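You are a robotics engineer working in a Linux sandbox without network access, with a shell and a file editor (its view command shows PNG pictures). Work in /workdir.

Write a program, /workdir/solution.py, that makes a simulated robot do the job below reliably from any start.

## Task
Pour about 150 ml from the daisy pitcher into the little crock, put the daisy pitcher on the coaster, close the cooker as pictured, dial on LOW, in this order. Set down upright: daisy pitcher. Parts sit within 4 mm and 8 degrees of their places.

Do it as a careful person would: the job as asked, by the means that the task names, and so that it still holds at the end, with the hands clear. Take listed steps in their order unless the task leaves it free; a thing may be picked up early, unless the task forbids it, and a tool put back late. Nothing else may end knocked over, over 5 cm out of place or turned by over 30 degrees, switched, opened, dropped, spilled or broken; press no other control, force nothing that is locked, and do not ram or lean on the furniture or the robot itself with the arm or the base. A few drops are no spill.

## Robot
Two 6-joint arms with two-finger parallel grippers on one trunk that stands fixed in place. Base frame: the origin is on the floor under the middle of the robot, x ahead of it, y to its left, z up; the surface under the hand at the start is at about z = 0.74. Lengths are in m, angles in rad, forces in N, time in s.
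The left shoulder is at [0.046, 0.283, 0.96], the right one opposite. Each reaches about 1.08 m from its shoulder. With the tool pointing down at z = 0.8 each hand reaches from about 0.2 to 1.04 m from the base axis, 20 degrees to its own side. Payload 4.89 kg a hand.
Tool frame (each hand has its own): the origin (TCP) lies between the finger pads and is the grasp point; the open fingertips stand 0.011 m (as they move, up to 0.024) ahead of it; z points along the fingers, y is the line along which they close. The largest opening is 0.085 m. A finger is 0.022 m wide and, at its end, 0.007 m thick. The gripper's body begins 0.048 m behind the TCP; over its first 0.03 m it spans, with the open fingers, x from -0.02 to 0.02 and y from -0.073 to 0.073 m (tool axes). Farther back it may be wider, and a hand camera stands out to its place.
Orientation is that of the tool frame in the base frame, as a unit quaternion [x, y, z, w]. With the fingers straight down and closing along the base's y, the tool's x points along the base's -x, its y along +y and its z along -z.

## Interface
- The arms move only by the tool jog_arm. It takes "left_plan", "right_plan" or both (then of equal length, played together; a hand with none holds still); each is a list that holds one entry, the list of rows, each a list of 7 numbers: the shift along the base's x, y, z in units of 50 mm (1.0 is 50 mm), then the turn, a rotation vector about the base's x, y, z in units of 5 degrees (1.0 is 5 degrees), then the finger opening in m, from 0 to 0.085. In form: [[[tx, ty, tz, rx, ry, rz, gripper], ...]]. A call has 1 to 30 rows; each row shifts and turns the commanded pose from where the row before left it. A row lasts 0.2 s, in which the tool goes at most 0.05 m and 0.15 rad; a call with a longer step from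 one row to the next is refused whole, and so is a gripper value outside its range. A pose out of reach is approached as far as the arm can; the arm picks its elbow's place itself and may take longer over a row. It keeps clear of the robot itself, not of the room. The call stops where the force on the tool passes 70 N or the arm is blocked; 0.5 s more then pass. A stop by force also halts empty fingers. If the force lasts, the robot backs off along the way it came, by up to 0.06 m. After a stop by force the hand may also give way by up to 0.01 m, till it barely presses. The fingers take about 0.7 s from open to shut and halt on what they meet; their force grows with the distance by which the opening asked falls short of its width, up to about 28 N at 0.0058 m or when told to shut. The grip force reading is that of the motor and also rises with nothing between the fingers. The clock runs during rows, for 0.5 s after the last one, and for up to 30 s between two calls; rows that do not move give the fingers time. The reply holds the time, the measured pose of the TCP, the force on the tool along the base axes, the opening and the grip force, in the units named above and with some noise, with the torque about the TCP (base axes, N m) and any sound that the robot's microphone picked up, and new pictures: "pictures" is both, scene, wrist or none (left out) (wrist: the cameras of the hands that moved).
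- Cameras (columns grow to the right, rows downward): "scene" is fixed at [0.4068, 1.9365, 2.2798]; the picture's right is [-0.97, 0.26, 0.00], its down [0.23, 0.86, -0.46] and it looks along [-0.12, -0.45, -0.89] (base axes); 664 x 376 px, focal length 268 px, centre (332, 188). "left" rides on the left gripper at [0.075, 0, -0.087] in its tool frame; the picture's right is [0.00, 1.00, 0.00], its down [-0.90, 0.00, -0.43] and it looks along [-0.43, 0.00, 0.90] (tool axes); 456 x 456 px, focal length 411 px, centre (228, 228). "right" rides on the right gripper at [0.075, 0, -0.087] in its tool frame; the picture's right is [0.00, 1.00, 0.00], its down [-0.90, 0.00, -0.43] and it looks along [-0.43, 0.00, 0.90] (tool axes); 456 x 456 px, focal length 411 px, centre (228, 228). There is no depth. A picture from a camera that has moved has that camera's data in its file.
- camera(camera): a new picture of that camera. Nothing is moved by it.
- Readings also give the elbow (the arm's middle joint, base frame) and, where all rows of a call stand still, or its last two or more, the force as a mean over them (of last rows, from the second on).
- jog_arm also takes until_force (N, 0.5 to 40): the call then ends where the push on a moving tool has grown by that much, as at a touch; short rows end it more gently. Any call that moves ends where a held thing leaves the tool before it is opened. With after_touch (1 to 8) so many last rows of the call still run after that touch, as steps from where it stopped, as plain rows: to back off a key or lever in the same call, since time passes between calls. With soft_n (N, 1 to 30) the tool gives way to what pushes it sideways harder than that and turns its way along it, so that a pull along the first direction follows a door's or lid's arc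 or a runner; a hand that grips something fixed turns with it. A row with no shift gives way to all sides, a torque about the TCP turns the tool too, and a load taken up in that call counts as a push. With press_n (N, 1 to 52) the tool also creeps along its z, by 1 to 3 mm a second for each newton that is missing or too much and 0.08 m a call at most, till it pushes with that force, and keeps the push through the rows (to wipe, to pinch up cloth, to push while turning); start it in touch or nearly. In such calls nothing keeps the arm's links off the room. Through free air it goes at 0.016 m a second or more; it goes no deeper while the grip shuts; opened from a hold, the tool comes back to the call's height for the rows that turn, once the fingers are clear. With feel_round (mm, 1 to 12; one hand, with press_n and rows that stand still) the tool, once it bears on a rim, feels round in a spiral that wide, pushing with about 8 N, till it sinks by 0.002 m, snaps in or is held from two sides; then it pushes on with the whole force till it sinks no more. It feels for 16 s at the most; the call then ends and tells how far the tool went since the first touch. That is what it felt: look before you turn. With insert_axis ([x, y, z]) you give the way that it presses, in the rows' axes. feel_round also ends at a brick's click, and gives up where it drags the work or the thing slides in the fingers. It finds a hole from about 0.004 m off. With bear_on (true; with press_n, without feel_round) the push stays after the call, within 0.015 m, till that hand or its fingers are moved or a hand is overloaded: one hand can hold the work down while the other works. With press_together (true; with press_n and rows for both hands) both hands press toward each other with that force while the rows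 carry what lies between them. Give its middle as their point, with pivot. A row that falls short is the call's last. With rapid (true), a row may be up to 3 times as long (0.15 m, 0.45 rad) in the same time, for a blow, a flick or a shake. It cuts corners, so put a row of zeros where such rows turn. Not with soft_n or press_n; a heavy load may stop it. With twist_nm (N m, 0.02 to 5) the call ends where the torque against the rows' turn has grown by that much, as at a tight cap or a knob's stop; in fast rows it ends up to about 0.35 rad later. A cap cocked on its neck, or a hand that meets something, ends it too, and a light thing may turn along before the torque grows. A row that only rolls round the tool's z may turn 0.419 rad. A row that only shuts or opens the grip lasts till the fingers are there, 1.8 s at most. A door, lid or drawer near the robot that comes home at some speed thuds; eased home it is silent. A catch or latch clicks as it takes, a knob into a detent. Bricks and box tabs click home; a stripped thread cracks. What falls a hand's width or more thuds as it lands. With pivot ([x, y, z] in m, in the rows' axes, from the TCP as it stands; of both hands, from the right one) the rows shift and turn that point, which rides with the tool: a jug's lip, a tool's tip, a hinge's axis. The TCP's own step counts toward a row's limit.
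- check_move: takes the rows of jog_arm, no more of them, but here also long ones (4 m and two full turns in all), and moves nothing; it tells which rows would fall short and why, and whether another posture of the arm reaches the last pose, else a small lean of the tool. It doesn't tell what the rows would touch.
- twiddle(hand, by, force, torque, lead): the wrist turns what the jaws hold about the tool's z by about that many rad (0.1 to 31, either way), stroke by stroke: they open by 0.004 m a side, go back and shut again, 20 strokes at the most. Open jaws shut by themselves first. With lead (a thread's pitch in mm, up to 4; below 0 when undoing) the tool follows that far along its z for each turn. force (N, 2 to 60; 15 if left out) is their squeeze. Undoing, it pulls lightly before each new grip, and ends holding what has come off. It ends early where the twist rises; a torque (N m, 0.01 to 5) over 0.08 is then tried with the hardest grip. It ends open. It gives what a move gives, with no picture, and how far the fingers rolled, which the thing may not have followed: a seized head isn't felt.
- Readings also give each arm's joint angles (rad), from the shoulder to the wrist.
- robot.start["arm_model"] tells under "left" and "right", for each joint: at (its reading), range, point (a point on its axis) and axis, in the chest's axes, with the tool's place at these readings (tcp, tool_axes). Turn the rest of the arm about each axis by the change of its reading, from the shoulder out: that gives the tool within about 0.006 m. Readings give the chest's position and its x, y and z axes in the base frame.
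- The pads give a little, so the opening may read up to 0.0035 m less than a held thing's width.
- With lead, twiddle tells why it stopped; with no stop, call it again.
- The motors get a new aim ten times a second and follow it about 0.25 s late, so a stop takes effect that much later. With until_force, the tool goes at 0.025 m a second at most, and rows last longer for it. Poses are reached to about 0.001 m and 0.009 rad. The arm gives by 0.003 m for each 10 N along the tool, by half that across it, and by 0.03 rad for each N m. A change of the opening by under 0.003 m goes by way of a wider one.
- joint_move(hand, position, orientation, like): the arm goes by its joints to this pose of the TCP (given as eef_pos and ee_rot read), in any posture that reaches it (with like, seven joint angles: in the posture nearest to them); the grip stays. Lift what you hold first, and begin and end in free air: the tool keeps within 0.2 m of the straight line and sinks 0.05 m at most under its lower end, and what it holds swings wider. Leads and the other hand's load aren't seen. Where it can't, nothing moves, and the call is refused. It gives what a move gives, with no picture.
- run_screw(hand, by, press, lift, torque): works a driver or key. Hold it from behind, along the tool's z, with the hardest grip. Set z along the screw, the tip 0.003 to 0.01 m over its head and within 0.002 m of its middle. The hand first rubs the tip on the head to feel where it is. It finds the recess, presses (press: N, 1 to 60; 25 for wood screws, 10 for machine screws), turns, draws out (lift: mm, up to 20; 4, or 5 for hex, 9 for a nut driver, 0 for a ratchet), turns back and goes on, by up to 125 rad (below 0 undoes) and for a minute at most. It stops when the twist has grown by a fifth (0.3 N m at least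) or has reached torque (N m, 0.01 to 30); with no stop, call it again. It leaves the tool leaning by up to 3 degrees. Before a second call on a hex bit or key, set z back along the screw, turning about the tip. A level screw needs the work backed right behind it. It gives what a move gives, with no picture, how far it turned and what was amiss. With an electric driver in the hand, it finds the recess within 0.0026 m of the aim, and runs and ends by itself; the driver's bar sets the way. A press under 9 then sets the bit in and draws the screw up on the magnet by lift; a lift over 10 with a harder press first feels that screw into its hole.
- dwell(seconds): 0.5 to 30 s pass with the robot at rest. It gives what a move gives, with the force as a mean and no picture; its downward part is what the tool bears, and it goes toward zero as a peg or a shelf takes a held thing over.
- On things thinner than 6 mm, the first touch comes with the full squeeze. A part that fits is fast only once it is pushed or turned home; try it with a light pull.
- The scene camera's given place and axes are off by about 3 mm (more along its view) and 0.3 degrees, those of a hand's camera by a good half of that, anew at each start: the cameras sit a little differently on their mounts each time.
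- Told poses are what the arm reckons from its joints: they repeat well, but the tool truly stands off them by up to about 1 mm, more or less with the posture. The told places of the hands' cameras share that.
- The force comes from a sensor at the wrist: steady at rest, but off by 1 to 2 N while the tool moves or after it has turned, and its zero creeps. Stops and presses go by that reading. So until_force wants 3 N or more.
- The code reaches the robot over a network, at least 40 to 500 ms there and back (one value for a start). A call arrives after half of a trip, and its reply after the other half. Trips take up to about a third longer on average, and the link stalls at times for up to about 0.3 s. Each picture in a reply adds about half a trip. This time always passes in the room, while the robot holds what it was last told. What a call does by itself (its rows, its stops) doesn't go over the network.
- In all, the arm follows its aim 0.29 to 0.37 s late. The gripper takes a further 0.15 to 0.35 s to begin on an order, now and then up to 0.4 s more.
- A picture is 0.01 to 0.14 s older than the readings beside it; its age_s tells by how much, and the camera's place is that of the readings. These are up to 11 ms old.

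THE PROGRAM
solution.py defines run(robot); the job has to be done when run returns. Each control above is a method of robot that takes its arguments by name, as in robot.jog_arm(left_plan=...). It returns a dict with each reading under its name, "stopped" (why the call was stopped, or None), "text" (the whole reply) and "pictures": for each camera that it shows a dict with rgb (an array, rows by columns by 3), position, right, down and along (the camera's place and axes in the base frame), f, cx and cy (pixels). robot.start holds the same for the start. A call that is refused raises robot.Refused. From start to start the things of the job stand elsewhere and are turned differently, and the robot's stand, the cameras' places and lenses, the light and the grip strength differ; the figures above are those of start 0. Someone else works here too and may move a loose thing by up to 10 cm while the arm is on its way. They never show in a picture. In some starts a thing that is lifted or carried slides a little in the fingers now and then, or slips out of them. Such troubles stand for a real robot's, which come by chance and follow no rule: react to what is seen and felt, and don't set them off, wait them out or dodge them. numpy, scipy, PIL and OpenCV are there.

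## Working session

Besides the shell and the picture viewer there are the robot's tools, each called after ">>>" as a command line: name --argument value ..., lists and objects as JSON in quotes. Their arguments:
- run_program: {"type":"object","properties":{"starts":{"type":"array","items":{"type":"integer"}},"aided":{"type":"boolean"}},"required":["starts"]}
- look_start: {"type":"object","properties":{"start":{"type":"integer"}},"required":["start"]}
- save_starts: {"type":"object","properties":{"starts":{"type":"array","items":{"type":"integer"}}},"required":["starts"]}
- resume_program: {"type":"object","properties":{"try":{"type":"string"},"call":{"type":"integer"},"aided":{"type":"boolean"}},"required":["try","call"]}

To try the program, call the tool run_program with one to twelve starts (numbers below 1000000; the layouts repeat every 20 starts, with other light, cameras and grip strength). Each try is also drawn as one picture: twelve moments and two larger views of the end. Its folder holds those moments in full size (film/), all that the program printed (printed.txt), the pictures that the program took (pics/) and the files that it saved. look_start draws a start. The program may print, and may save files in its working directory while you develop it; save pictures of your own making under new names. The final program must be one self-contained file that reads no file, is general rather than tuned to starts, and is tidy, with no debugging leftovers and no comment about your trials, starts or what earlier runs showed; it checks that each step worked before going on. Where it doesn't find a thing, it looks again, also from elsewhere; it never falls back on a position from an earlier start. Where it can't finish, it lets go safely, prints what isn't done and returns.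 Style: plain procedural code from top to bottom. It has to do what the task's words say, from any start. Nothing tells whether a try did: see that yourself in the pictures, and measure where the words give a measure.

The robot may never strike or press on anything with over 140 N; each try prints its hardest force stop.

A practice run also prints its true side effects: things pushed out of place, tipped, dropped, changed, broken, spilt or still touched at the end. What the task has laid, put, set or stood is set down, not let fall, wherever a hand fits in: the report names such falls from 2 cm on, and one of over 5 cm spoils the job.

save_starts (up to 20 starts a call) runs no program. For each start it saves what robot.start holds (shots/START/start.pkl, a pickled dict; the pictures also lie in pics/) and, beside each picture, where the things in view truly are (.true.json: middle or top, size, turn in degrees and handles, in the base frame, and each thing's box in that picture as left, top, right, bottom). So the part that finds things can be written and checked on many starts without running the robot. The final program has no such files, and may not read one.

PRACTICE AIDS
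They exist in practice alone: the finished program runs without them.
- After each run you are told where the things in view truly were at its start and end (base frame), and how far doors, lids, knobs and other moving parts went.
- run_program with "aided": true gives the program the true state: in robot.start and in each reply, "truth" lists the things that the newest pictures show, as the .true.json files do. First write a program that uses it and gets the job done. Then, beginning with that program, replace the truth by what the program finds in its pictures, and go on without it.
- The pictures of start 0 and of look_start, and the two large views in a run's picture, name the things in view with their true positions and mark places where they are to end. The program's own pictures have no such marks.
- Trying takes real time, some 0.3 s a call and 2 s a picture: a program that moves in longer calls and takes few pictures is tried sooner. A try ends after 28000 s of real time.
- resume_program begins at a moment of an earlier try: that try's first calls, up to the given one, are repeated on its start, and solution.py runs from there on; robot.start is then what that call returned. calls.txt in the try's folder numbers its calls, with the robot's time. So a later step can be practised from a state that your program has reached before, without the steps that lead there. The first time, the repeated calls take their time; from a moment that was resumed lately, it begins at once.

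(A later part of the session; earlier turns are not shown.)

```bash
cd /workdir && cat parts/60_pour.py
```

```text
# ---------------------------------------------------------------- pouring

def held_at_tilt(tilt):
    """The ml that stay in the pitcher when it is tipped this far toward its spout."""
    x = np.linspace(-PITCHER_BORE, PITCHER_BORE, 400)
    depth = np.clip(SPOUT_SILL - (PITCHER_BORE - x) * np.tan(np.radians(tilt)), 0, None)
    return 1e6 * np.sum(2 * np.sqrt(np.abs(PITCHER_BORE ** 2 - x ** 2)) * depth) * (x[1] - x[0])


def tilt_keeping(ml):
    ml = np.clip(ml, held_at_tilt(89.0) + 0.01, held_at_tilt(0.0) - 0.01)
    return brentq(lambda tilt: held_at_tilt(tilt) - ml, 0.0, 89.0)


def trace_mouth(view, rough, spout):
    """The held pitcher's exact pose from the inner edge of its rim, given a rough pose and the spout's direction."""
    pixels = project(view, apply(rough, MOUTH[:, None, :3] * np.linspace(1.06, 0.94, 80)[:, None]))
    red, _, _, mask = np.moveaxis(sample(view["colours"], pixels), -1, 0)
    slope = ndimage.gaussian_filter1d(red, 4.0, order=1, mode="nearest")
    found = pixels[np.arange(len(pixels)), slope.argmax(1)][(mask.min(1) > 0.4) & (red[:, -1] > red[:, 0] + 0.2)]
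    if len(found) < len(pixels) / 3:
        return None
    start, axes = (frame(rough[:3, 3], rough[:3, 2], x) for x in (spout, view["tool"][:3, 0]))

    def moved(step):
        return stepped(start, axes, [step * [0.001, 0.001, 0.001, 0, 0.02, 0.02]])[0]

    def misses(step):
        x, y, _ = on_level(dict(view, camera=np.linalg.inv(moved(step)) @ view["camera"]), found, 0.0).T
        outward = np.hypot(x, y) - PITCHER_BORE - spout_flare(np.degrees(np.arctan2(y, x)))
        return np.append(1000 * outward, 0.02 * step[5] ** 2)   # the spout, which shows the turn, may be out of sight

    step = np.zeros(6)
    for loss in ("soft_l1", "cauchy"):
        step = least_squares(misses, step, loss=loss, f_scale=0.04).x
    fits = np.median(np.abs(misses(step))) < 0.1 and angle_between(moved(step)[:3, 2], rough[:3, 2]) < 25
    return moved(step) if fits else None


def water_in(view, pitcher):
    """The ml in the upright pitcher, from where the water meets its wall; None if that can't be seen."""
    mouth = np.zeros(view["colours"].shape[:2], np.float32)
    cv2.fillPoly(mouth, [np.int32(project(view, apply(pitcher, 0.97 * MOUTH[:, :3])))], 1.0)
    view = dict(view, colours=np.dstack([np.sqrt(view["colours"][..., :3]), mouth]))
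    depths, slants = np.reshape(np.meshgrid(np.arange(0.01, PITCHER_DEPTH - 0.003, 0.0005), np.linspace(-0.04, 0.04, 21)), (2, -1, 1))
    poses = np.tile(np.eye(4), (len(depths), 1, 1))
    poses[:, :3, 3] = pitcher[:3, 3] - depths * (pitcher[:3, 2] + slants * np.cross(view["tool"][:3, 1], UP))
    values, seen = contrasts(view, SHORE, poses, 1.5)
    merit = values.sum(1) / (seen.sum(1) + 8)
    return 1e6 * np.pi * PITCHER_BORE ** 2 * (PITCHER_DEPTH - depths[np.argmax(merit), 0]) if merit.max() > LIKELY else None


def inspect_pitcher(hand):
    """See how the pitcher sits in the fingers. Returns the ml in it, or None if they can't be seen."""
    view, before = look(hand), held_pose(hand)
    check_hold(hand, [evened(view)])
    pitcher = trace_mouth(view, held_pose(hand), before[:3, 0])
    if pitcher is None:
        return None
    state["held"][hand] = "pitcher", np.linalg.inv(pose_of(hand)) @ pitcher
    return water_in(view, pitcher)


def measure_water(hand):
    water = inspect_pitcher(hand) or inspect_pitcher(hand)
    if water is None:
        raise Trouble("the level in the pitcher can't be seen")
    return water


def pouring_pose(toward, tilt):
    """The pitcher tipped toward a bearing, its lip over the crock and its belly clear of the rim."""
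    a = np.radians(max(tilt, 1.0))
    height = CROCK_TOP + 0.026 + min(PITCHER_HEIGHT * np.cos(a), 0.05 / np.tan(a))
    lip = at_height(scene["cooker"][:3, 3], height) - 0.012 * heading(toward)
    return turned(standing(lip - SPOUT_OUT * heading(toward), toward), heading(toward + 90), tilt, lip)


def carrying_pose(below, spout):
    return standing(at_height(below[:3, 3], CROCK_TOP + PITCHER_HEIGHT + 0.04), spout)


def upright_way(hand, in_hand, a, b, step=0.03, turn=0.12):
    """Tool poses that carry the upright pitcher from a to b, turning it the way the wrist allows."""
    short = wrap(facing(b) - facing(a))
    shift = b[:3, 3] - a[:3, 3]
    first = standing(a[:3, 3], facing(a)) @ np.linalg.inv(in_hand)
    for spin in (short, short - np.copysign(360, short)):
        count = int(1.5 * max(np.linalg.norm(shift) / step, np.radians(abs(spin)) / turn)) + 2
        parts = [t * t * (3 - 2 * t) for t in np.linspace(0, 1, count)]
        way = [shifted(turned(first, UP, t * spin, a[:3, 3]), t * shift) for t in parts]
        if np.abs(np.diff(solve_joints(hand, way)[0], axis=0)).max() < 1.3:
            break
    return way


def carrying_strain(hand, in_hand, a, b):
    return strain(hand, upright_way(hand, in_hand, a, b, 0.1, 0.5), 2 * PITCHER_RADIUS,
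                  carried("pitcher", in_hand), ("pitcher", "handle"))


def best_turn(start, cost):
    """(cost, bearing) of the bearing near `start` that costs least; the cost is inf if none works."""
    turns = np.arange(-180.0, 180.0, 5.0 if state["held"] else 20.0)
    choice = cheapest([(abs(turn) / 150, start + turn) for turn in turns], cost)
    return (np.inf, start) if choice is None else (cost(*choice) + abs(choice[0] - start) / 150, choice[0])


def plan_pour(hand, in_hand, start):
    """The best (cost, bearing) for pouring with this grip, from the carrying pose `start`."""
    def cost(toward):
        tipping = [pouring_pose(toward, tilt) @ np.linalg.inv(in_hand) for tilt in (0, 25, 45, 60, 72, 86)]
        total = strain(hand, tipping, 2 * PITCHER_RADIUS, carried("pitcher", in_hand), ("pitcher", "handle"))
        if np.isfinite(total):
            total += carrying_strain(hand, in_hand, start, carrying_pose(scene["cooker"], toward))
        return total

    return best_turn(facing(start), cost)


def standing_strain(hand, in_hand, start, pose):
    """How awkward it is to carry the pitcher from `start` to stand at `pose`, and to draw back from it."""
    down = pose @ np.linalg.inv(in_hand)
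    total = strain(hand, [down, backed(down, 0.07)], WIDE_OPEN, skip=("pitcher", "handle"))
    if np.isfinite(total):
        over = carrying_pose(pose, facing(pose))
        total += carrying_strain(hand, in_hand, start, over) + carrying_strain(hand, in_hand, over, shifted(pose, 0.04 * UP))
    return total


def over_coaster():
    return scene["coaster"][:3, 3] + PITCHER_HEIGHT * UP


def plan_standing(hand, in_hand, start, place, liked):
    """The best (cost, bearing of the spout), near the liked one, for standing the pitcher with its rim at a place."""
    return best_turn(liked, lambda spout: standing_strain(hand, in_hand, start, standing(place, spout)))


def neck_grip(side, lean):
    """The tool round the pitcher's neck, its camera `side` degrees from the spout."""
    return tool_pose(-0.028 * UP, side, lean)


def neck_strain(hand, grip):
    tool = scene["pitcher"] @ grip
    way = [backed(tool, back) for back in (0.09, 0.06, 0.03, 0.0)] + [shifted(tool, 0.15 * UP)]
    return strain(hand, way, 0.08, skip=("pitcher",))


def plan_pouring_grip():
    """(hand, grip) that serves for pouring, seeing the level and setting down; None if there is none."""
    def cost(hand, grip):
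        total, in_hand = neck_strain(hand, grip), np.linalg.inv(grip)
        if np.isfinite(total):
            pouring, toward = plan_pour(hand, in_hand, carrying_pose(scene["pitcher"], facing(scene["pitcher"])))
            total += pouring
            if np.isfinite(total):
                total += plan_standing(hand, in_hand, carrying_pose(scene["cooker"], toward), over_coaster(), toward)[0]
        return total

    return cheapest([(abs(side) / 10 + abs(lean - 30) / 8, hand, neck_grip(side, lean))
                     for hand, side, lean in itertools.product(HANDS, (0.0, -12.0, 12.0, -24.0, 24.0), (24, 30, 36))], cost)


def plan_shift():
    """(hand, grip, pose): how to stand the pitcher on a free spot where it can be gripped for pouring."""
    pitcher = scene["pitcher"]
    start = carrying_pose(pitcher, facing(pitcher))
    grips = [(hand, neck_grip(side, lean)) for hand, side, lean
             in itertools.product(HANDS, np.arange(0.0, 360.0, 15.0), range(-60, 61, 10))]
    grips = [(neck_strain(hand, grip) + abs(grip[0, 1]) - grip[2, 0], hand, grip) for hand, grip in grips]
    grips = sorted((option for option in grips if np.isfinite(option[0])), key=lambda option: option[0])[:12]
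    options = []
    for place in [at_height(pitcher[:3, 3], TABLE)] + free_spots(pitcher[:3, 3]):
        for shoulder, turn in itertools.product(state["shoulder"].values(), (0.0, -40.0, 40.0, -80.0, 80.0)):
            cost = 8 * level_gap(place, pitcher[:3, 3]) + 10 * abs(level_gap(place, shoulder) - 0.7) + abs(turn) / 60
            options.append((cost, standing(place + PITCHER_HEIGHT * UP, bearing(place - shoulder) + turn)))
    for _, pose in sorted(options, key=lambda option: option[0]):
        choice = cheapest(grips, lambda hand, grip: standing_strain(hand, np.linalg.inv(grip), start, pose))
        if choice is not None:
            scene["pitcher"] = pose
            serves = plan_pouring_grip() is not None
            scene["pitcher"] = pitcher
            if serves:
                return *choice, pose
    raise Trouble("the pitcher can't be reached")


def lift_pitcher(hand, grip):
    take("pitcher", hand, grip, WIDE_OPEN, 2 * PITCHER_RADIUS, -0.09 * (scene["pitcher"] @ grip)[:3, 2])
    raise_pitcher(hand)


def raise_pitcher(hand):
    pitcher = held_pose(hand)
    go(hand, tool_for(hand, carrying_pose(pitcher, facing(pitcher))), 0.02)


def carry_pitcher(hand, below, spout):
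    way = upright_way(hand, state["held"][hand][1], held_pose(hand), carrying_pose(below, spout))
    if room_between(hand, solve_joints(hand, [*way, tool_for(hand, below)])[0], WIDE_OPEN, load_of(hand)).min() < 0.05:
        park(OTHER[hand])
    play(hand, way)


def stand_pitcher(hand, pose):
    carry_pitcher(hand, pose, facing(pose))
    go(hand, tool_for(hand, shifted(pose, 0.04 * UP)), 0.025)
    inspect_pitcher(hand)
    lower(hand, pose)
    release(hand, 0.08)


def tip_pitcher(hand, toward, brink, final):
    """Tip the pitcher over the crock to `final`, slowly from the brink of pouring on, and right it again.
    That comes early if it swings in the fingers. Returns the tool's pose at the turning point."""
    def swing(tilts, **options):
        play(hand, [tool_for(hand, pouring_pose(toward, tilt)) for tilt in tilts], **options)

    hold = state["held"][hand]
    slow = [*np.arange(brink, final, 2.0), *[final] * 12]
    go(hand, tool_for(hand, pouring_pose(toward, 0)))
    for stage in (np.arange(4.0, brink, 4.0), slow[:-16], slow[-16:]):
        swing(stage, pictures="wrist")
        view, tipped = view_of(state["readings"], hand), pose_of(hand)
        check_hold(hand, [evened(view)])
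        if gap(hold[1], state["held"][hand][1]) > 0.007:
            break
        state["held"][hand] = hold
        if stage[-1] < brink and seen_near(view, FLANGE, scene["cooker"], LIKELY) is None:
            raise Trouble("the cooker is no longer where it was")
    swing(np.linspace(stage[-1], 0, int(stage[-1] / 5) + 2)[1:], rest=6)
    return tipped


def bring_pitcher():
    """Take the pitcher and hold it over the crock. Returns the hand, its grip and the bearing for pouring."""
    find("pitcher")
    choice = plan_pouring_grip()
    if choice is None:
        hand, grip, pose = plan_shift()
        lift_pitcher(hand, grip)
        stand_pitcher(hand, pose)
        find("pitcher")
        choice = plan_pouring_grip()
    if choice is None:
        raise Trouble("the pitcher can't be gripped for pouring")
    hand, grip = choice
    lift_pitcher(hand, grip)
    for watched in (False, True):
        cost, toward = plan_pour(hand, state["held"][hand][1], held_pose(hand))
        if np.isinf(cost):
            raise Trouble("the crock can't be reached")
        carry_pitcher(hand, pouring_pose(toward, 0), toward)
        if not watched:
            watch(OTHER[hand], "cooker")
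            park(OTHER[hand])
    return hand, grip, toward


def pour():
    """Tip the pitcher just so far that it keeps 150 ml less than it had."""
    hand, grip, toward = bring_pitcher()
    seen, farther = measure_water(hand), 0.0
    for _ in range(3):
        if gap(np.linalg.inv(grip), state["held"][hand][1]) > 0.01:
            raise Trouble("the pitcher has slid in the fingers")
        if state.get("water at first", seen) < POUR_ML:
            raise Trouble("too little water shows in the pitcher")
        full = state.setdefault("water at first", seen)
        tipped = tip_pitcher(hand, toward, max(tilt_keeping(full) - 12, 10.0), tilt_keeping(full - POUR_ML + 1) + farther)
        seen = measure_water(hand)
        reckoned = held_at_tilt(min(angle_between((tipped @ state["held"][hand][1])[:3, 2], UP), 89.0))
        poured = full - max(seen, reckoned)
        if poured > POUR_ML - 9:
            break
        if full - reckoned > POUR_ML - 9:
            farther += 1.5
    raise_pitcher(hand)
    if poured < POUR_ML - 15:
        raise Trouble("too little water came out")
    print(f"Poured about {poured:.0f} ml.")


def put_pitcher_on_coaster():
    if not state["held"]:
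        find("pitcher")
        if level_gap(scene["pitcher"][:3, 3], scene["coaster"][:3, 3]) < 0.01:
            return
        choice = plan_pouring_grip() or plan_shift()[:2]
        lift_pitcher(*choice)
    hand, = state["held"]
    for watched in (False, True):
        pitcher = held_pose(hand)
        cost, spout = plan_standing(hand, state["held"][hand][1], pitcher, over_coaster(), facing(pitcher))
        if np.isinf(cost):
            raise Trouble("the coaster can't be reached")
        if not watched:
            carry_pitcher(hand, standing(over_coaster(), spout), spout)
            watch(OTHER[hand], "coaster", 0.42)
            park(OTHER[hand])
    stand_pitcher(hand, standing(over_coaster(), spout))
    upright = confirm([look(hand)], "pitcher")
    watch(hand, "coaster")
    if not upright or level_gap(scene["pitcher"][:3, 3], scene["coaster"][:3, 3]) > 0.01:
        raise Trouble("the pitcher doesn't stand on the coaster")
```

```bash
cd /workdir && cat parts/70_close.py parts/90_run.py
```

```text
# ---------------------------------------------------------------- closing the cooker

def is_seated(name, height, within):
    pose = scene[name]
    return (level_gap(pose[:3, 3], scene["cooker"][:3, 3]) < within and abs(pose[2, 3] - height) < 0.005
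            and angle_between(pose[:3, 2], UP) < 5)


def awkwardness(hand, pose):
    """A small cost for reaching far and for a wrist that is rolled far round."""
    return 3 * level_gap(pose[:3, 3], state["shoulder"][hand]) + 0.25 * abs(solve_joints(hand, pose)[0][0, 5])


def lay_on_crock(name, height, grips, opening, width, own):
    """Take the seal or the lid by one of the (cost, grip) options and lay it on the crock."""
    pose = scene[name]

    def cost(hand, grip, toward):
        here, there = pose @ grip, seat(height + 0.01, toward) @ grip
        sunk = max(0.0, -pose[2, :2] @ grip[:2, 3])
        return (200 * sunk + strain(hand, [here, shifted(here, 0.14 * UP)], opening, skip=own)
                + strain(hand, [there, shifted(there, 0.05 * UP)], opening, skip=own))

    choice = cheapest([(extra + awkwardness(hand, pose @ grip) + abs(turn) / 100, hand, grip, facing(pose) + turn)
                       for hand, (extra, grip), turn in itertools.product(HANDS, grips, (0, -40, 40, -80, 80))], cost)
    if choice is None:
        raise Trouble(f"the {name} can't be reached")
    hand, grip, toward = choice
    take(name, hand, grip, opening, width, 0.07 * UP)
    go(hand, tool_for(hand, standing(at_height(pose[:3, 3], height + 0.045), facing(pose))))
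    travel(hand, tool_for(hand, seat(height + 0.045, toward)))
    aside = watch(OTHER[hand], "cooker")
    check_hold(hand, [look(hand), aside])
    if level_gap(held_pose(hand)[:3, 3], scene["cooker"][:3, 3]) > 0.02:
        reach(hand, tool_for(hand, seat(height + 0.045, toward)), 0.0)
    lower(hand, seat(height, toward), above=0.014)
    state["covered"] = True
    release(hand)
    return hand


def check_seal_slope(first):
    """Learn from a second look, from one side, whether the seal lies aslant."""
    pose = scene["seal"]
    second = look_at(HANDS, points_of("seal", pose), 0.28, 54.0)
    seen = refine([first, second], SEAL_BODY, pose, (0.002, 0.002, 0.003, 5, 5, 0), blur=9.0, rounds=22)
    if angle_between(seen[:3, 2], pose[:3, 2]) > 2:
        scene["seal"] = seen


def fit_part(name, height, within, *how):
    """Lay a part on the crock, and again if need be, until a look from above shows it in its place."""
    view = find(name)
    for _ in range(3):
        if is_seated(name, height, within):
            return
        if name == "seal":
            check_seal_slope(view)
        view = find(name, [lay_on_crock(name, height, *how)])
        confirm([view], "cooker")
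    if not is_seated(name, height, within):
        raise Trouble(f"the {name} doesn't sit in its place")


def fit_seal():
    band = SEAL_OUTER - SEAL_INNER
    grips = [(0.0, tool_pose((SEAL_INNER + band / 2) * heading(around), around + side, 0.0, fingertip(band) - 0.0055))
             for around, side in itertools.product(np.arange(0.0, 360.0, 20.0), (-90, 90))]
    fit_part("seal", SEAL_SEATED, 0.0028, grips, 0.03, band, ("seal", "cooker", "table", "board"))


def fit_lid():
    grips = [(abs(lean) / 30, tool_pose(-0.009 * UP, side, lean, fingertip(2 * KNOB_RADIUS) - 0.009))
             for side, lean in itertools.product(np.arange(0.0, 360.0, 30.0), (0, -20, 20))]
    fit_part("lid", KNOB_SEATED, 0.0035, grips, 0.06, 2 * KNOB_RADIUS, ("lid", "knob"))


def clip_angle(view, side):
    """How far a clip is open. It takes a clearly better match to believe that it isn't wide open."""
    angle, merit = best_of([view], scene["cooker"], range(-6, 51), lambda angle: clip_outline(side, angle))
    return angle if merit > support([view], clip_outline(side, CLIP_OPEN), scene["cooker"]) + 0.2 else CLIP_OPEN


def inspect_cooker(hands=HANDS):
    """Look at the lidded cooker from above: note where it stands and how far its clips are open."""
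    before = scene["lid"]
    view = find("lid", hands)
    scene["cooker"] = shifted(scene["cooker"], at_height(difference(before, scene["lid"])[0], 0))
    scene["seal"] = seat(SEAL_SEATED)
    if knob_is_covered():
        scene["thermometer"] = in_knob(0.0)
    turn, _ = best_of([view], scene["cooker"], np.arange(-40.0, 40.0), lambda turn: placed(standing(np.zeros(3), turn), PANEL))
    scene["cooker"] = scene["cooker"] @ standing(np.zeros(3), turn)
    angles = {side: clip_angle(view, side) for side in state["clips"]}
    slack = min(0, *angles.values())   # no clip goes past shut: the lid has shifted toward that side
    state["clips"] = {side: angle if angle == CLIP_OPEN else max(0, angle + slack) for side, angle in angles.items()}
    if not confirm([view], "cooker"):
        raise Trouble("the cooker isn't under its lid")
    return view


def clip_strokes(side, lean, count, flip):
    """For each of `count` strokes, the tool poses that swing a gripped clip on toward shut."""
    strokes, marks = [], np.linspace(state["clips"][side], -3.0, count + 1)
    out = facing(scene["cooker"]) + side
    for first, last in zip(marks, marks[1:]):
        clip = scene["cooker"] @ clip_pose(side, first)
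        grip = tool_pose(apply(clip, [0.001, 0, 0.045]), out + flip, -lean if flip else lean, fingertip(CLIP_WIDTH) - 0.008)
        swings = np.linspace(0, last - first, int((first - last) / 5) + 2)
        strokes.append([turned(grip, clip[:3, 1], swing, clip[:3, 3]) for swing in swings])
    return strokes


def shut_clip(side):
    def cost(hand, *how):
        strokes = clip_strokes(side, *how)
        poses = [backed(strokes[0][0], 0.06), *itertools.chain(*strokes), backed(strokes[-1][-1], 0.05)]
        return strain(hand, poses, 0.04, skip=("clips", "lid", "seal"))

    options = [(abs(lean + (state["clips"][side] + 3) / count / 2) / 30 + count / 2 + flip / 180
                + 3 * level_gap(apply(scene["cooker"], 0.1 * heading(side)), state["shoulder"][hand]), hand, lean, count, flip)
               for hand, lean, count, flip in itertools.product(HANDS, range(-45, 26, 5), (1, 2, 3, 4, 6), (0, 180))
               if lean + (state["clips"][side] + 3) / count < 42]
    choice = cheapest(options, cost)
    if choice is None:
        raise Trouble("a clip can't be reached")
    hand, strokes = choice[0], clip_strokes(side, *choice[1:])
    reach(hand, backed(strokes[0][0], 0.06), 0.04)
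    view, clip = look(hand), scene["cooker"] @ clip_pose(side, state["clips"][side])
    if all(seen_near(view, part, clip, SURE) is None for part in (CLIP_TAB, CLIP_ARM)):
        raise Trouble("a clip is no longer where it was")
    feel_to(hand, strokes[0][0], pose_of(hand))
    for stroke in strokes:
        if stroke is not strokes[0]:
            go(hand, stroke[0])
            settle(hand, stroke[0], within=0.001)
        set_grip(hand, CLIP_WIDTH - 0.004)
        play(hand, stroke[1:])
        set_grip(hand, 0.04)
    go(hand, backed(pose_of(hand), 0.05))


def shut_clips():
    for _ in range(5):
        inspect_cooker()
        side = max(state["clips"], key=state["clips"].get)
        if state["clips"][side] < 4:
            return
        shut_clip(side)
    raise Trouble("a clip won't shut")


def in_knob(toward):
    """The thermometer at home in the lid's knob."""
    return frame(at_height(scene["lid"][:3, 3], KNOB_SEATED + HEAD_THICKNESS / 2), heading(toward), -UP)


def plan_insertion(hand, grip):
    """The best (cost, bearing) for standing the thermometer in the knob with this grip."""
    def cost(toward):
        home = in_knob(toward) @ grip
        return strain(hand, [shifted(home, 0.14 * UP), home, backed(home, 0.05)], 0.055, skip=("knob", "thermometer"))

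    return best_turn(bearing(state["shoulder"][hand] - scene["lid"][:3, 3]), cost)


def way_out():
    """Shifts that lift the lying thermometer clear, first away from the cooker if it lies close by."""
    points = apply(scene["thermometer"], np.linspace(0 * PROBE_TIP, PROBE_TIP, 8)) - scene["cooker"][:3, 3]
    nearest = min((at_height(point, 0) for point in points), key=np.linalg.norm)
    aside = max(0.0, 0.125 - np.linalg.norm(nearest)) * unit(nearest)
    return [0.015 * UP + 0.4 * aside, 0.025 * UP + aside, 0.15 * UP + aside]


def locate_thermometer():
    """Find the thermometer, and its height and slope by a second look from one side."""
    first = find("thermometer")
    pose = scene.pop("thermometer")
    across = unit(np.cross(pose[:3, 0], eye(first) - pose[:3, 3]))
    second = look_at(HANDS, points_of("thermometer", pose), 0.24, 60.0, lambda way: 20 * max(0.0, 0.45 - abs(way @ across)))
    views = [uncluttered(view, TABLE + 0.03) for view in (first, second)]
    scene["thermometer"] = refine(views, OUTLINES["thermometer"], pose, (0.002, 0.002, 0.005, 0, 4, 1.5), blur=8.0, rounds=24)


def lifting_strain(hand, grip, opening):
    tool = scene["thermometer"] @ grip
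    poses = [backed(tool, 0.08), backed(tool, 0.03), tool] + [shifted(tool, shift) for shift in way_out()]
    return strain(hand, poses, opening, skip=("thermometer", "table", "board"))


def lift_thermometer(hand, grip, opening, width):
    shifts = way_out()
    take("thermometer", hand, grip, opening, width, -0.08 * (scene["thermometer"] @ grip)[:3, 2])
    start = pose_of(hand)
    for shift in shifts:
        go(hand, shifted(start, shift))


def plan_head_grip():
    """(hand, grip) across the thermometer's head that also serves to stand it in the knob; None if there is none."""
    def cost(hand, grip):
        total = lifting_strain(hand, grip, 0.046)
        return total + plan_insertion(hand, grip)[0] if np.isfinite(total) else total

    pose, options = scene["thermometer"], []
    for hand, flip, lean in itertools.product(HANDS, (0, 180), range(-20, 46, 5)):
        tool = tool_pose(pose[:3, 3], facing(pose) + flip, -lean if flip else lean, fingertip(2 * HEAD_RADIUS) - 0.008)
        options.append((abs(lean - 30) / 30 + flip / 90 + 2 * level_gap(pose[:3, 3], state["shoulder"][hand]),
                        hand, np.linalg.inv(pose) @ tool))
    return cheapest(options, cost)


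def lay_thermometer_free():
    """Take the head by its two faces, and lay the thermometer where it can be gripped across the head."""
    pose = scene["thermometer"]
    grips = [(hand, tool_pose(np.zeros(3), side, lean, fingertip(HEAD_THICKNESS) + 0.006))
             for hand, side, lean in itertools.product(HANDS, (90.0, -90.0), range(-50, 51, 10))]
    grips = [(lifting_strain(hand, grip, 0.03) + grip[2, 2], hand, grip) for hand, grip in grips]
    for place, turn in itertools.product(free_spots(pose[:3, 3]), (0.0, -60.0, 60.0, -120.0, 120.0)):
        along = facing(pose) + turn
        there = standing(place - 0.05 * heading(along) + HEAD_RADIUS * UP, along) @ LYING
        choice = cheapest(grips, lambda hand, grip: strain(
            hand, [there @ grip, shifted(there @ grip, 0.08 * UP)], 0.03, skip=("thermometer", "table")))
        scene["thermometer"] = there
        serves = choice is not None and plan_head_grip() is not None
        scene["thermometer"] = pose
        if serves:
            hand, grip = choice
            lift_thermometer(hand, grip, 0.03, HEAD_THICKNESS)
            travel(hand, tool_for(hand, shifted(there, 0.08 * UP)))
            lower(hand, there, above=0.015)
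            release(hand)
            return


def face_on_knob():
    return standing(at_height(scene["lid"][:3, 3], KNOB_SEATED + HEAD_THICKNESS))


def read_face(view):
    """Whether the view shows the thermometer's face over the knob; if so, its pose is noted, x along the needle."""
    face = seen_near(view, FACE, face_on_knob(), SURE)
    if face is None:
        return False
    needle, merit = best_of([view], face, np.arange(0.0, 360.0), lambda turn: placed(standing(np.zeros(3), turn), NEEDLE))
    state["face"] = refine([view], np.vstack([FACE, NEEDLE]), standing(face[:3, 3], needle), (0.0002, 0.0002, 0, 0, 0, 2), blur=1.5)
    return merit > LIKELY


def thermometer_is_home():
    """Whether a slanted look, which is free of the lamp's glare, shows the thermometer's head right on the knob."""
    points = apply(face_on_knob(), FACE[:24:3, :3]) + 0.004 * UP
    return any(read_face(look_at(HANDS, points, 0.22, elevation)) for elevation in (54.0, 42.0, 66.0))


def aim_at_knob(hand):
    """Let the other hand look along the pads at the stem and the knob, which the holding hand's camera can't see."""
    knob, sideways = scene["lid"][:3, 3], pose_of(hand)[:3, 1]
    aside = look_at([OTHER[hand]], knob + 0.035 * UP, 0.26, 35.0, lambda way: 10 * (1 - abs(way @ sideways)))
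    lid = refine([aside], KNOB_FLANKS, scene["lid"], (0, 0.002, 0, 0, 0, 0), standing(knob, bearing(eye(aside) - knob)))
    if not confirm([aside], "lid") or level_gap(scene["lid"][:3, 3], knob) > 0.005:
        raise Trouble("the lid is no longer where it was")
    scene["lid"] = lid
    check_hold(hand, [look(hand), aside])


def fit_thermometer():
    if state["attempt"]:
        inspect_cooker()
    if knob_is_covered() and thermometer_is_home():
        return
    locate_thermometer()
    if plan_head_grip() is None:
        lay_thermometer_free()
        locate_thermometer()
    choice = plan_head_grip()
    if choice is None:
        raise Trouble("the thermometer can't be reached")
    hand, grip = choice
    lift_thermometer(hand, grip, 0.046, 2 * HEAD_RADIUS)
    toward = plan_insertion(hand, grip)[1]
    length = PROBE_TIP[0] - HEAD_THICKNESS / 2
    travel(hand, tool_for(hand, shifted(in_knob(toward), (length + 0.025) * UP)))
    for _ in range(3):
        aim_at_knob(hand)
        short = lower(hand, in_knob(toward), PROBE_TIP, length + 0.012)
        if short < 0.018:
            state["let go at"] = 0.055
            release(hand, 0.05)
            break
        go(hand, shifted(pose_of(hand), (length + 0.025 - short) * UP))
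    if state["held"] or not thermometer_is_home():
        raise Trouble("the thermometer isn't in the knob")


def needle_turn():
    return wrap(facing(scene["cooker"]) + NEEDLE_PICTURED - facing(state["face"]))


def twist_poses(side, turn):
    """Tool poses that turn the thermometer's head from above."""
    middle = state["face"][:3, 3]
    return [tool_pose(middle, side + part, 0.0, fingertip(2 * HEAD_RADIUS) - 0.009)
            for part in np.linspace(0, turn, int(abs(turn) / 8) + 2)]


def twist_thermometer():
    """Turn the thermometer in its hole until it faces the way that the leaflet shows."""
    def cost(hand, side):
        poses = twist_poses(side, planned)
        return strain(hand, [backed(poses[0], 0.05), *poses, backed(poses[-1], 0.05)], 0.05, skip=("knob", "thermometer"))

    if state["attempt"]:
        fit_thermometer()
    for _ in range(3):
        planned = needle_turn()
        if abs(planned) < 4:
            return
        choice = cheapest([(awkwardness(hand, twist_poses(side + planned / 2, 0)[0]), hand, side)
                           for hand, side in itertools.product(HANDS, np.arange(0.0, 360.0, 20.0))], cost)
        if choice is None:
            raise Trouble("the thermometer's head can't be reached")
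        hand, side = choice
        reach(hand, backed(twist_poses(side, 0)[0], 0.05), 0.05)
        if not read_face(look(hand)):
            raise Trouble("the thermometer is no longer where it was")
        poses = twist_poses(side, planned + wrap(needle_turn() - planned))
        go(hand, backed(poses[0], 0.04))
        feel_to(hand, poses[0], pose_of(hand))
        settle(hand, poses[0])
        set_grip(hand, 2 * HEAD_RADIUS - 0.003)
        play(hand, poses[1:])
        set_grip(hand, 0.05)
        go(hand, backed(poses[-1], 0.05))
        if not (read_face(look(hand)) or thermometer_is_home()):
            raise Trouble("the thermometer isn't in the knob")


def dial_angle(view):
    """How far the dial's pointer is turned clockwise from OFF."""
    angle, merit = best_of([view], scene["cooker"], np.arange(-10.0, 190.0), lambda angle: placed(standing(DIAL, -angle), POINTER))
    if merit < LIKELY:
        raise Trouble("the dial's pointer can't be seen")
    return angle


def dial_push(angle, flip, off=0.0):
    """The tool with a corner of its nearly shut fingers against the dial's bar, when that stands at `angle`."""
    corner = DIAL + 0.0125 * heading(-angle) + (0.005 + off) * heading(90.0 - angle)
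    return scene["cooker"] @ tool_pose(corner + (0.011, 0.011, -0.007), flip, 0.0, fingertip(0.008))


def look_at_dial(hand):
    dial = apply(scene["cooker"], DIAL)
    view = look_at([hand], dial + 0.01 * UP, 0.27, lowest=KNOB_SEATED + 0.045)
    pose = refine([view], PANEL, scene["cooker"], (0.003, 0.003, 0, 0, 0, 0.5), standing(dial), 6.0)
    if support([view], PANEL, pose) < SURE:
        inspect_cooker()
        raise Trouble("the dial is no longer where it was")
    scene["cooker"] = pose
    return dial_angle(view)


def turn_dial():
    """Push the dial's bar round with the fingertips, as there is no room to turn the hand beside the cooker."""
    def cost(hand, flip):
        poses = [shifted(dial_push(0.0, flip), 0.1 * UP), dial_push(0.0, flip), dial_push(DIAL_LOW, flip)]
        return strain(hand, poses, 0.008, skip=("dial", "panel"))

    choice = cheapest([(awkwardness(hand, dial_push(0.0, flip)) + flip / 90, hand, flip)
                       for hand, flip in itertools.product(HANDS, (0.0, 180.0))], cost)
    if choice is None:
        raise Trouble("the dial can't be reached")
    hand, flip = choice
    aim = DIAL_LOW
    angle = look_at_dial(hand)
    for _ in range(3):
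        if angle > DIAL_LOW - 5:
            break
        reach(hand, shifted(dial_push(angle, flip, 0.005), 0.06 * UP), 0.008)
        feel_to(hand, dial_push(angle, flip, 0.005), pose_of(hand))
        play(hand, [dial_push(between, flip) for between in np.linspace(angle, aim, 14)])
        go(hand, dial_push(aim, flip, 0.004))
        go(hand, shifted(pose_of(hand), 0.1 * UP))
        angle = look_at_dial(hand)
        aim += min(DIAL_LOW - angle, 10.0)
    if abs(angle - DIAL_LOW) > 7:
        raise Trouble(f"the dial stands at {angle:.0f} degrees")


# ---------------------------------------------------------------- the job

STEPS = [("find the things", survey),
         ("pour 150 ml into the crock", pour),
         ("put the pitcher on the coaster", put_pitcher_on_coaster),
         ("lay the seal on the crock", fit_seal),
         ("put the lid on", fit_lid),
         ("shut the clips", shut_clips),
         ("stand the thermometer in the lid", fit_thermometer),
         ("turn the thermometer as pictured", twist_thermometer),
         ("turn the dial to LOW", turn_dial)]


def begin(robot):
    start = robot.start
    chest = np.array(start["chest position"])
    state.update({"robot": robot, "readings": start, "held": {}, "lost": {}, "covered": False, "attempt": 0,
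                  "clips": {90.0: CLIP_OPEN, -90.0: CLIP_OPEN},
                  "opening": {hand: WIDE_OPEN for hand in HANDS},
                  "shoulder": {hand: chest + start["arm_model"][hand]["point"][0] for hand in HANDS},
                  "came by": {hand: [] for hand in HANDS},
                  "mount": {hand: MOUNT for hand in HANDS},
                  "finger pictures": {hand: [start] for hand in HANDS}})
    for hand in HANDS:
        calibrate(hand, [start])
    state["overviews"] = [view_of(start, hand) for hand in HANDS]


def put_back():
    """Set down what a hand holds where it was taken from."""
    for hand, (name, _) in list(state["held"].items()):
        home = state["taken from"]
        if name == "pitcher":
            raise_pitcher(hand)
            spout = plan_standing(hand, state["held"][hand][1], held_pose(hand), home[:3, 3], facing(home))[1]
            stand_pitcher(hand, standing(home[:3, 3], spout))
        else:
            go(hand, shifted(pose_of(hand), 0.03 * UP))
            travel(hand, tool_for(hand, shifted(home, 0.14 * UP)))
            lower(hand, home, above=0.12)
            release(hand)


def succeeds(step, tries):
    """Do a step, beginning afresh with empty hands after any trouble."""
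    for attempt in range(tries):
        state["attempt"] = attempt
        try:
            if attempt:
                put_back()
            step()
            return True
        except (Trouble, state["robot"].Refused) as trouble:
            print(f"Trouble: {trouble}.")
    return False


def run(robot):
    begin(robot)
    undone, blocked = [], False
    for words, step in STEPS:
        if blocked or not succeeds(step, 8):
            undone.append(words)
            blocked = blocked or step is not twist_thermometer
    succeeds(put_back, 2)
    for hand in sorted(set(HANDS) - set(state["held"]), key=lambda hand: pose_of(hand)[2, 3]):
        succeeds(lambda: park(hand), 1)
    print("Not done: " + "; ".join(undone) + "." if undone else "The job is done.")
```

```bash
cd /workdir && cat parts/50_find.py parts/40_vision.py
```

```text
# ---------------------------------------------------------------- finding things

def look(hand):
    """A new view from a hand's camera. Its first few with open fingers also serve to calibrate it."""
    play(hand, [], rest=1, pictures="wrist")
    replies = state["finger pictures"][hand]
    if len(replies) < 3 and width_of(hand) > WIDE_OPEN - 0.0002:
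        replies.append(state["readings"])
        calibrate(hand, replies)
    return view_of(state["readings"], hand)


def look_at(hands, points, distance, elevation=90.0, dislike=lambda way: 0.0, lowest=TABLE, middle=None):
    """Bring one of the hands to where its camera has the points in plain sight, and look.
    `dislike` puts a cost on the direction from the points to the camera."""
    points = np.reshape(points, (-1, 3))
    middle = (points.min(0) + points.max(0)) / 2 if middle is None else middle
    ways = [(90.0, 0.0)] + list(itertools.product((78.0, 66.0, 54.0, 42.0, 30.0), np.arange(0.0, 360.0, 30.0)))
    rolls = np.array([standing(np.zeros(3), roll) for roll in np.arange(0.0, 360.0, 30.0)]) @ np.linalg.inv(MOUNT)
    options = []
    for (rise, around), farther in itertools.product(ways, (1.0, 1.4)):
        way = np.cos(np.radians(rise)) * heading(around) + np.sin(np.radians(rise)) * UP
        place = middle + farther * distance * way
        cost = abs(rise - elevation) / 10 + 8 * (farther - 1) + 12 * hidden(place, points + 0.008 * way).mean() + dislike(way)
        poses = frame(place, -way, heading(around + 90)) @ rolls
        local = (points - place) @ (poses @ MOUNT)[:, :3, :3]
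        across, down = np.abs(local[..., 0]) / local[..., 2], local[..., 1] / local[..., 2]
        missed = (np.maximum(across, np.abs(down)) > 0.5) | ((across > 0.32) & (down > 0.09))
        for hand in hands:
            joints, spare = solve_joints(hand, poses)
            effort = np.abs((joints - joints_of(hand)) * [1, 1, 0.7, 0.5, 0.5, 0.4]).max(1) + 10 * missed.mean(1)
            if OTHER[hand] in state["held"]:
                effort += 12 * screened(place, points, OTHER[hand]).mean()
            options += [(cost + effort[i], hand, poses[i]) for i in np.flatnonzero((spare > 0) & (poses[:, 2, 3] > lowest))]

    def crowding(hand, pose):
        busy = OTHER[hand] in state["held"]
        if clearance(hand, solve_joints(hand, pose)[0], WIDE_OPEN, other=busy)[0] < 0.03:
            return np.inf
        return strain(hand, [pose], WIDE_OPEN) + (detour(hand, pose) if busy else 0.0)

    state["opening"].update({hand: WIDE_OPEN for hand in hands})
    choice = cheapest(options, crowding)
    if choice is None:
        raise Trouble("there is no place to look from")
    hand, pose = choice
    if OTHER[hand] not in state["held"] and screened((pose @ MOUNT)[:3, 3], points, OTHER[hand]).any():
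        park(OTHER[hand])
    travel(hand, pose)
    return look(hand)


def overview(hands, place):
    """A wide view of the table round a place, from above all that stands on it."""
    view = look_at(hands, at_height(place, CROCK_TOP + 0.01) + 0.08 * heading(np.arange(0.0, 360.0, 45.0)), 0.44, lowest=TABLE + 0.38)
    state["overviews"].append(view)
    return view


def guesses(name, hands, last):
    """Poses at which the thing may be: where it last was, then what old and new wide views show."""
    enough = SEARCH[name][5]
    if last is not None:
        yield last
    else:
        doubtful = []
        for view in state["overviews"][::-1]:
            merit, pose = sight(view, name)
            if merit > enough:
                yield pose
            elif merit > enough - 0.12:
                doubtful.append(pose)
        yield from doubtful[:3]
    near = scene.get("cooker", standing([0.65, 0.05, TABLE])) if last is None else last
    places = [np.array([x, y, TABLE]) for x, y in itertools.product((0.42, 0.8), (-0.3, 0.0, 0.3, 0.6))]
    for place in [near[:3, 3]] + sorted(places, key=lambda place: level_gap(place, near[:3, 3])):
        try:
            merit, pose = sight(overview(hands, place), name)
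        except Trouble:
            continue
        if merit > enough - 0.12:
            yield pose


def points_of(name, pose):
    """What a look at the thing should show; of a part on the cooker, that too."""
    points = apply(pose, outline_of(name)[::4, :3])
    if name in ("seal", "lid") and level_gap(pose[:3, 3], scene["cooker"][:3, 3]) < 0.03:
        return np.vstack([points, points_of("cooker", scene["cooker"])])
    return points


def find(name, hands=HANDS):
    """Search until a close look shows the thing, note its pose and return that view."""
    last = before = scene.pop(name, None)
    distance, enough = SEARCH[name][4:]
    if name in state["lost"]:
        last = standing(at_height(state["lost"].pop(name)[:3, 3], SEARCH[name][1][0]))
    try:
        for guess in guesses(name, hands, last):
            for elevation in (90.0, 90.0, 66.0):
                middle = None if name == "thermometer" else guess[:3, 3]
                view = look_at(hands, points_of(name, guess), distance, elevation, lowest=guess[2, 3] + 0.08, middle=middle)
                merit, pose = sight(view, name)
                if merit > enough and level_gap(pose[:3, 3], guess[:3, 3]) < 0.04:
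                    scene[name] = pose
                    return view
                if merit < enough - 0.12:
                    break
                guess = pose
    finally:
        if before is not None:
            scene.setdefault(name, before)
    raise Trouble(f"the {name} is nowhere to be seen")


def confirm(views, name):
    """Whether the pictures show the thing about where it was; if so, its pose is brought up to date."""
    spin = 1.5 * (name in POINTED)
    pose = refine(views, outline_of(name), scene[name], (0.003, 0.003, 0, 0, 0, spin), standing(scene[name][:3, 3]), 6.0)
    if support(views, outline_of(name), pose) < LIKELY:
        return False
    scene[name] = pose
    return True


def still_there(view, name):
    """Whether the picture shows that the thing has not moved."""
    before = scene[name]
    there = confirm([view], name) and gap(scene[name], before) < 0.005
    scene[name] = before
    return there


def watch(hand, name, distance=0.33):
    """Let a free hand see, from aside, that a thing is still in its place, or else find it anew."""
    before = scene.pop(name)
    try:
        view = look_at([hand], points_of(name, before), distance, 50.0, lowest=KNOB_SEATED + 0.05)
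    finally:
        scene[name] = before
    return view if still_there(view, name) else find(name, [hand])


def find_leaflet():
    """Note the leaflet, which leans behind the cooker, and the wall behind it."""
    cooker = scene["cooker"]
    views = state["overviews"]
    spots = np.array(list(itertools.product(np.arange(-0.46, -0.12, 0.01), np.arange(-0.4, 0.4, 0.02), [TABLE - CROCK_TOP])))
    best = -1.0, None
    for turn in np.arange(-28.0, 29.0, 4.0):
        poses = np.tile(standing(np.zeros(3), facing(cooker) + turn), (len(spots), 1, 1))
        poses[:, :3, 3] = apply(cooker, spots)
        pose = poses[np.argmax(match(views, LEAFLET, poses, 8.0))]
        pose = refine(views, LEAFLET, pose, (0.008, 0.02, 0, 0, 0, 3), blur=8.0)
        best = max(best, (match(views, LEAFLET, pose)[0], pose), key=lambda option: option[0])
    if support(views, LEAFLET, best[1]) < SURE:
        raise Trouble("the leaflet is nowhere to be seen")
    scene["leaflet"] = best[1]
    scene["wall"] = standing(best[1][:3, 3] - 0.25 * cooker[:3, 0], facing(cooker))


def find_board(view):
    """Note the drying board by its edges and the hole in its block, which stands near the seal."""
    seal = at_height(scene["seal"][:3, 3], TABLE + 0.055)
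    poses = np.array([standing(seal - far * heading(around), around - 23.2)
                      for far in np.arange(0.11, 0.121, 0.002) for around in np.arange(0.0, 360.0, 1.0)])
    merit = match([view], BOARD, poses, 3.0)
    if merit.max() > SURE:
        scene["board"] = poses[np.argmax(merit)]


def survey():
    find("cooker")
    for beside in ((0.0, -0.1, 0), (0.12, 0.2, 0), (-0.15, 0.15, 0)):
        overview(HANDS, apply(scene["cooker"], beside))
    find_leaflet()
    find("pitcher")
    find("coaster")
    find_board(find("seal"))
    find("lid")
    find("thermometer")


def bare_table(place):
    """Whether the wide views show nothing but the table's wood round this place."""
    points = np.vstack([place + radius * heading(np.arange(0.0, 360.0, 4.0)) for radius in (0.01, 0.025, 0.04, 0.055)])
    if any(solid_distance(place + np.outer([0.0, 0.05, 0.1], UP), solid).min() < 0.075 for name, solid in solids() if name != "table"):
        return False
    for view in state["overviews"]:
        colours = sample(view["colours"], project(view, points))
        if colours[:, 3].min() > 0.99 and colours[:, 0].min() > 0.5 and np.ptp(colours[:, :3], axis=1).max() < 0.4:
            return True
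    return False


def free_spots(near):
    """Bare places on the table round a point, the nearest first."""
    shifts = sorted(itertools.product(np.arange(-0.4, 0.41, 0.04), np.arange(-0.4, 0.41, 0.04), [0.0]), key=np.linalg.norm)
    return list(filter(bare_table, at_height(near, TABLE) + shifts))


# ---------------------------------------------------------------- taking and setting down

def take(name, hand, grip, opening, width, way_in):
    """Grip a thing; `grip` is the tool's pose in the thing's frame."""
    reach(hand, shifted(scene[name] @ grip, way_in), opening)
    if not confirm([look(hand)], name):
        raise Trouble(f"the {name} is no longer where it was")
    goal, clear = scene[name] @ grip, pose_of(hand)
    tall = name == "pitcher"   # it would tip over before it is felt, so it is watched all the way
    for part in (0.6, 0.3, 0.0) if tall else (0.0,):
        feel_to(hand, shifted(goal, part * way_in), clear)
        if tall and not still_there(look(hand), name):
            go(hand, clear)
            raise Trouble(f"the {name} is no longer where it was")
    if abs(set_grip(hand, 0.0) - width) > 0.004:
        set_grip(hand, opening)
        go(hand, clear)
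        raise Trouble(f"the grip on the {name} failed")
    state.update({"held width": width, "taken from": scene.pop(name), "let go at": opening})
    state["held"][hand] = name, np.linalg.inv(grip)


def held_pose(hand):
    return pose_of(hand) @ state["held"][hand][1]


def tool_for(hand, pose):
    """The tool pose that brings the held thing to this pose."""
    return pose @ np.linalg.inv(state["held"][hand][1])


def check_hold(hand, views):
    """See how the held thing sits in the fingers now. The farther it would have slid, the better the match must be."""
    name, tool, before = state["held"][hand][0], pose_of(hand), held_pose(hand)
    outline, snug, slid = HELD[name]
    axes = frame(tool[:3, 3], before[:3, 2], tool[:3, 0])
    slides = np.random.default_rng(0).normal(0, (1, 0, 1, 0, 1, 0), (6000, 6))
    far = stepped(before, axes, slides * slid * (2.5, 0, 2.5, 0, np.radians(4), 0))
    doubt = 0.05 + 0.02 * slides[:, 0] ** 2
    likely = np.argsort(doubt - match(views, outline, far, 4.0))[:4]
    tries = [refine(views, outline, before, snug, axes, 6.0, 20)]
    tries += [refine(views, outline, pose, 0.3 * np.array(slid), axes, 4.0, 20) for pose in far[likely]]
    pose = tries[np.argmax(match(views, outline, tries) - [0.0, *doubt[likely]])]
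    if support(views, outline, pose) > LIKELY:
        state["held"][hand] = name, np.linalg.inv(tool) @ pose


def lower(hand, pose, point=(0, 0, 0), above=0.01):
    """Lower the held thing toward a pose until it bears on something. Returns by how much it is too high."""
    goal = tool_for(hand, pose)
    go(hand, shifted(goal, above * UP))
    settle(hand, shifted(goal, above * UP), apply(state["held"][hand][1], point))
    start = pose_of(hand)
    depths = np.concatenate([np.arange(0.005, above - 0.008, 0.005), above + np.arange(-0.008, 0.028, 0.0015)])
    play(hand, [shifted(start, -depth * UP) for depth in depths], until_force=5)
    return pose_of(hand)[2, 3] - goal[2, 3]


def release(hand, back=0.06):
    """Let go of the held thing where it is, and draw back."""
    pose = held_pose(hand)
    scene[state["held"].pop(hand)[0]] = pose
    set_grip(hand, state["let go at"])
    go(hand, backed(pose_of(hand), back))


# ---------------------------------------------------------------- matching outlines to pictures
# An outline is an array of edge points of a thing, in the thing's own frame. Each row holds the
# point, the way that the edge runs (with the outside on its right), how far it bulges out to that
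# side (for the flank of a rod), and how the inside differs from the outside: weights for red, green
# and blue, as multiples of the table's colour, and one for a difference of any kind.

LIGHT = np.array([3.0, 2.0, 0.0, 0.0])
DARK = -LIGHT
GREY = np.array([-3.0, 0.0, 3.0, 0.0])
RED = np.array([12.0, -12.0, 0.0, 0.0])
UNLIKE = np.array([0.0, 0.0, 0.0, 3.0])


def curve(points, tint, bulge=0.0):
    return np.hstack([points, unit(np.gradient(points, axis=0)), np.tile([bulge, *tint], (len(points), 1))])


def ring(radius, z, tint, count=48):
    return curve(radius * heading(np.arange(-1, count + 1) * 360 / count) + z * UP, tint)[1:-1]


def edge(a, b, tint, count=6):
    return curve(np.linspace(a, b, count), tint)


def rod(points, radius, tint):
    return np.vstack([curve(points, tint, radius), curve(points[::-1], tint, radius)])


def both_sides(*parts):
    half = np.vstack(parts)
    return np.vstack([half, half * [1, -1, 1, -1, 1, -1, 1, 1, 1, 1, 1]])


def placed(pose, outline):
    return np.hstack([apply(pose, outline[:, :3]), outline[:, 3:6] @ pose[:3, :3].T, outline[:, 6:]])


def eye(view):
    return view["camera"][:3, 3]


def pixel_of(view, local):
    return view["centre"] + view["f"] * local[..., :2] / np.maximum(local[..., 2:], 1e-3)


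def project(view, points):
    return pixel_of(view, apply(np.linalg.inv(view["camera"]), points))


def on_level(view, pixels, z):
    flat = (np.asarray(pixels, float) - view["centre"]) / view["f"]
    rays = np.concatenate([flat, np.ones_like(flat[..., :1])], -1) @ view["camera"][:3, :3].T
    return eye(view) + rays * (z - eye(view)[2]) / np.minimum(rays[..., 2:], -0.05)


def sample(image, pixels):
    """Bilinear values at pixel positions of any shape; zero outside the picture."""
    flat = np.asarray(pixels, np.float32).reshape(-1, 2)
    grid = np.pad(flat, ((0, -len(flat) % 512), (0, 0))).reshape(-1, 512, 2)
    values = cv2.remap(image, grid, None, cv2.INTER_LINEAR)
    return values.reshape(-1, *image.shape[2:])[:len(flat)].reshape(*np.shape(pixels)[:-1], *image.shape[2:])


def contrasts(view, outline, poses, blur):
    """For each pose and edge point: how well the picture shows that edge (-1 to 1), and whether it is in sight."""
    local = np.float32(np.linalg.inv(view["camera"]) @ poses)
    outline, turns = np.float32(outline), np.swapaxes(local[:, :3, :3], 1, 2)
    points = outline[:, :3] @ turns + local[:, None, :3, 3]
    out = unit(np.cross(points, outline[:, 3:6] @ turns))
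    taps = [points + (outline[:, 6:7] + side * blur / view["f"] * points[..., 2:]) * out for side in (-1, 1)]
    inside, outside = (sample(view["colours"], pixel_of(view, tap)) for tap in taps)
    change = (inside - outside)[..., :3]
    strength = (change * outline[:, 7:10]).sum(-1) + outline[:, 10] * np.abs(change).max(-1)
    between_fingers = np.abs(points[..., 0]) < view["opening"] / 2 + 0.003
    seen = np.minimum(inside[..., 3], outside[..., 3]) > np.where(between_fingers, 0.49, 0.99)
    return seen * strength / np.hypot(strength, 0.8), seen


def match(views, outline, poses, blur=2.0):
    """How well (up to 1) the pictures show the outline at each pose; what is out of sight counts a little."""
    poses = np.reshape(poses, (-1, 4, 4))
    parts = [contrasts(view, outline, poses, blur) for view in views]
    return np.mean([(value + 0.2 * ~seen).mean(1) for value, seen in parts], 0)


def support(views, outline, pose):
    """The match of those edge points that are in sight; 0 if too few of them are."""
    values, seen = np.concatenate([contrasts(view, outline, pose[None], 2.0) for view in views], 2)
    return values.sum() / seen.sum() if seen.sum() > 0.2 * len(outline) else 0.0


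def best_of(views, pose, values, outline_at):
    """(value, match) of the value whose outline the pictures show best."""
    merits = [support(views, outline_at(value), pose) for value in values]
    return values[int(np.argmax(merits))], max(merits)


def refine(views, outline, pose, spread, axes=None, blur=4.0, rounds=14, crowd=200):
    """The nearby pose that matches best. It may shift along and turn round the axes of the frame
    `axes` (its own, if None) by about `spread`: three lengths and three angles."""
    axes = pose if axes is None else axes
    scale = np.array([*spread[:3], *np.radians(spread[3:])])
    chance = np.random.default_rng(0)
    middle, scatter = np.zeros(6), np.diag(scale > 0).astype(float)
    for width in np.maximum(blur * 0.8 ** np.arange(rounds), 1.0):
        steps = chance.multivariate_normal(middle, scatter, crowd)
        merit = match(views, outline, stepped(pose, axes, steps * scale), width) - 0.002 * (steps ** 2).sum(1)
        best = steps[np.argsort(-merit)[:20]]
        scatter = 0.3 * scatter + 0.7 * (best - middle).T @ (best - middle) / len(best)
        middle = best.mean(0)
    return stepped(pose, axes, [middle * scale])[0]


def seen_near(view, outline, pose, enough):
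    """The pose, shifted a little along its x and y, at which the picture shows the outline; None if it doesn't."""
    seen = refine([view], outline, pose, (0.0015, 0.0015, 0, 0, 0, 0))
    return seen if support([view], outline, seen) > enough and gap(pose, seen) < 0.005 else None


def view_of(reply, hand):
    """A hand camera's picture: its colours as multiples of the wood's, and a mask that is 1 but for 0.5 on the fingers."""
    picture = reply["pictures"][hand]
    camera = frame(np.zeros(3), picture["along"], np.array(picture["right"]))
    tool = camera @ np.linalg.inv(MOUNT)
    tool[:3, 3] = reply[hand + "_eef_pos"]
    rgb = cv2.GaussianBlur(np.asarray(picture["rgb"], np.float32), (0, 0), 0.7)
    warm = rgb[rgb[..., 0] >= np.minimum(1.4, (rgb[..., 0] / (rgb[..., 2] + 1)).max()) * rgb[..., 2]]
    wood = np.median(warm[warm[:, 0] >= np.median(warm[:, 0])], 0) + 10
    view = {"camera": tool @ state["mount"][hand], "tool": tool, "opening": reply[hand + "_grip_width"], "f": picture["f"],
            "centre": np.array([picture["cx"], picture["cy"]]) - 0.5}
    free = np.ones(rgb.shape[:2], np.float32)
    half, tip = view["opening"] / 2, fingertip(view["opening"])
    for side in (1, -1):
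        corners = [(x, side * (half + y), tip + z) for x in (-0.013, 0.013)
                   for y, z in ((-0.001, 0.002), (0.009, 0.002), (-0.001, -0.05), (0.034, -0.05))]
        hull = cv2.convexHull(np.int32(project(view, apply(tool, corners))))
        cv2.fillConvexPoly(free, hull, 0.5)
    view["colours"] = np.dstack([rgb / wood, free]).astype(np.float32)
    return view


def evened(view):
    """The view with the logarithms of its colours, which show an edge as plainly in the shade as in the light."""
    return dict(view, colours=np.dstack([np.log(view["colours"][..., :3] + 0.05), view["colours"][..., 3]]))


def calibrate(hand, replies):
    """Learn how the camera sits on its mount from where it sees the open fingers."""
    half, tip = 0.0426, fingertip(0.0852)
    pads = both_sides(edge((-0.0107, half, tip - 0.034), (-0.0107, half, tip - 0.008), LIGHT, 10),
                      edge((-0.005, half, tip + 0.0008), (0.005, half, tip + 0.0008), LIGHT, 10),
                      edge((0.0094, half + 0.001, tip), (0.0094, half + 0.006, tip), UNLIKE, 10),
                      edge((0.011, half + 0.0067, tip - 0.007), (0.011, half + 0.0067, tip - 0.025), UNLIKE, 8),
                      edge((0.011, half + 0.0016, tip - 0.007), (0.011, half + 0.0016, tip - 0.034), LIGHT, 10))
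    views = [dict(view_of(reply, hand), camera=MOUNT) for reply in replies]
    for view in views:
        view["colours"][..., 3] = 1
    seen = refine(views, pads, np.eye(4), (0.0016, 0.0016, 0.0025, 0.15, 0.15, 0.15), MOUNT, 10, 22)
    if match(views, pads, seen)[0] > 0.5:
        state["mount"][hand] = np.linalg.inv(seen) @ MOUNT
```

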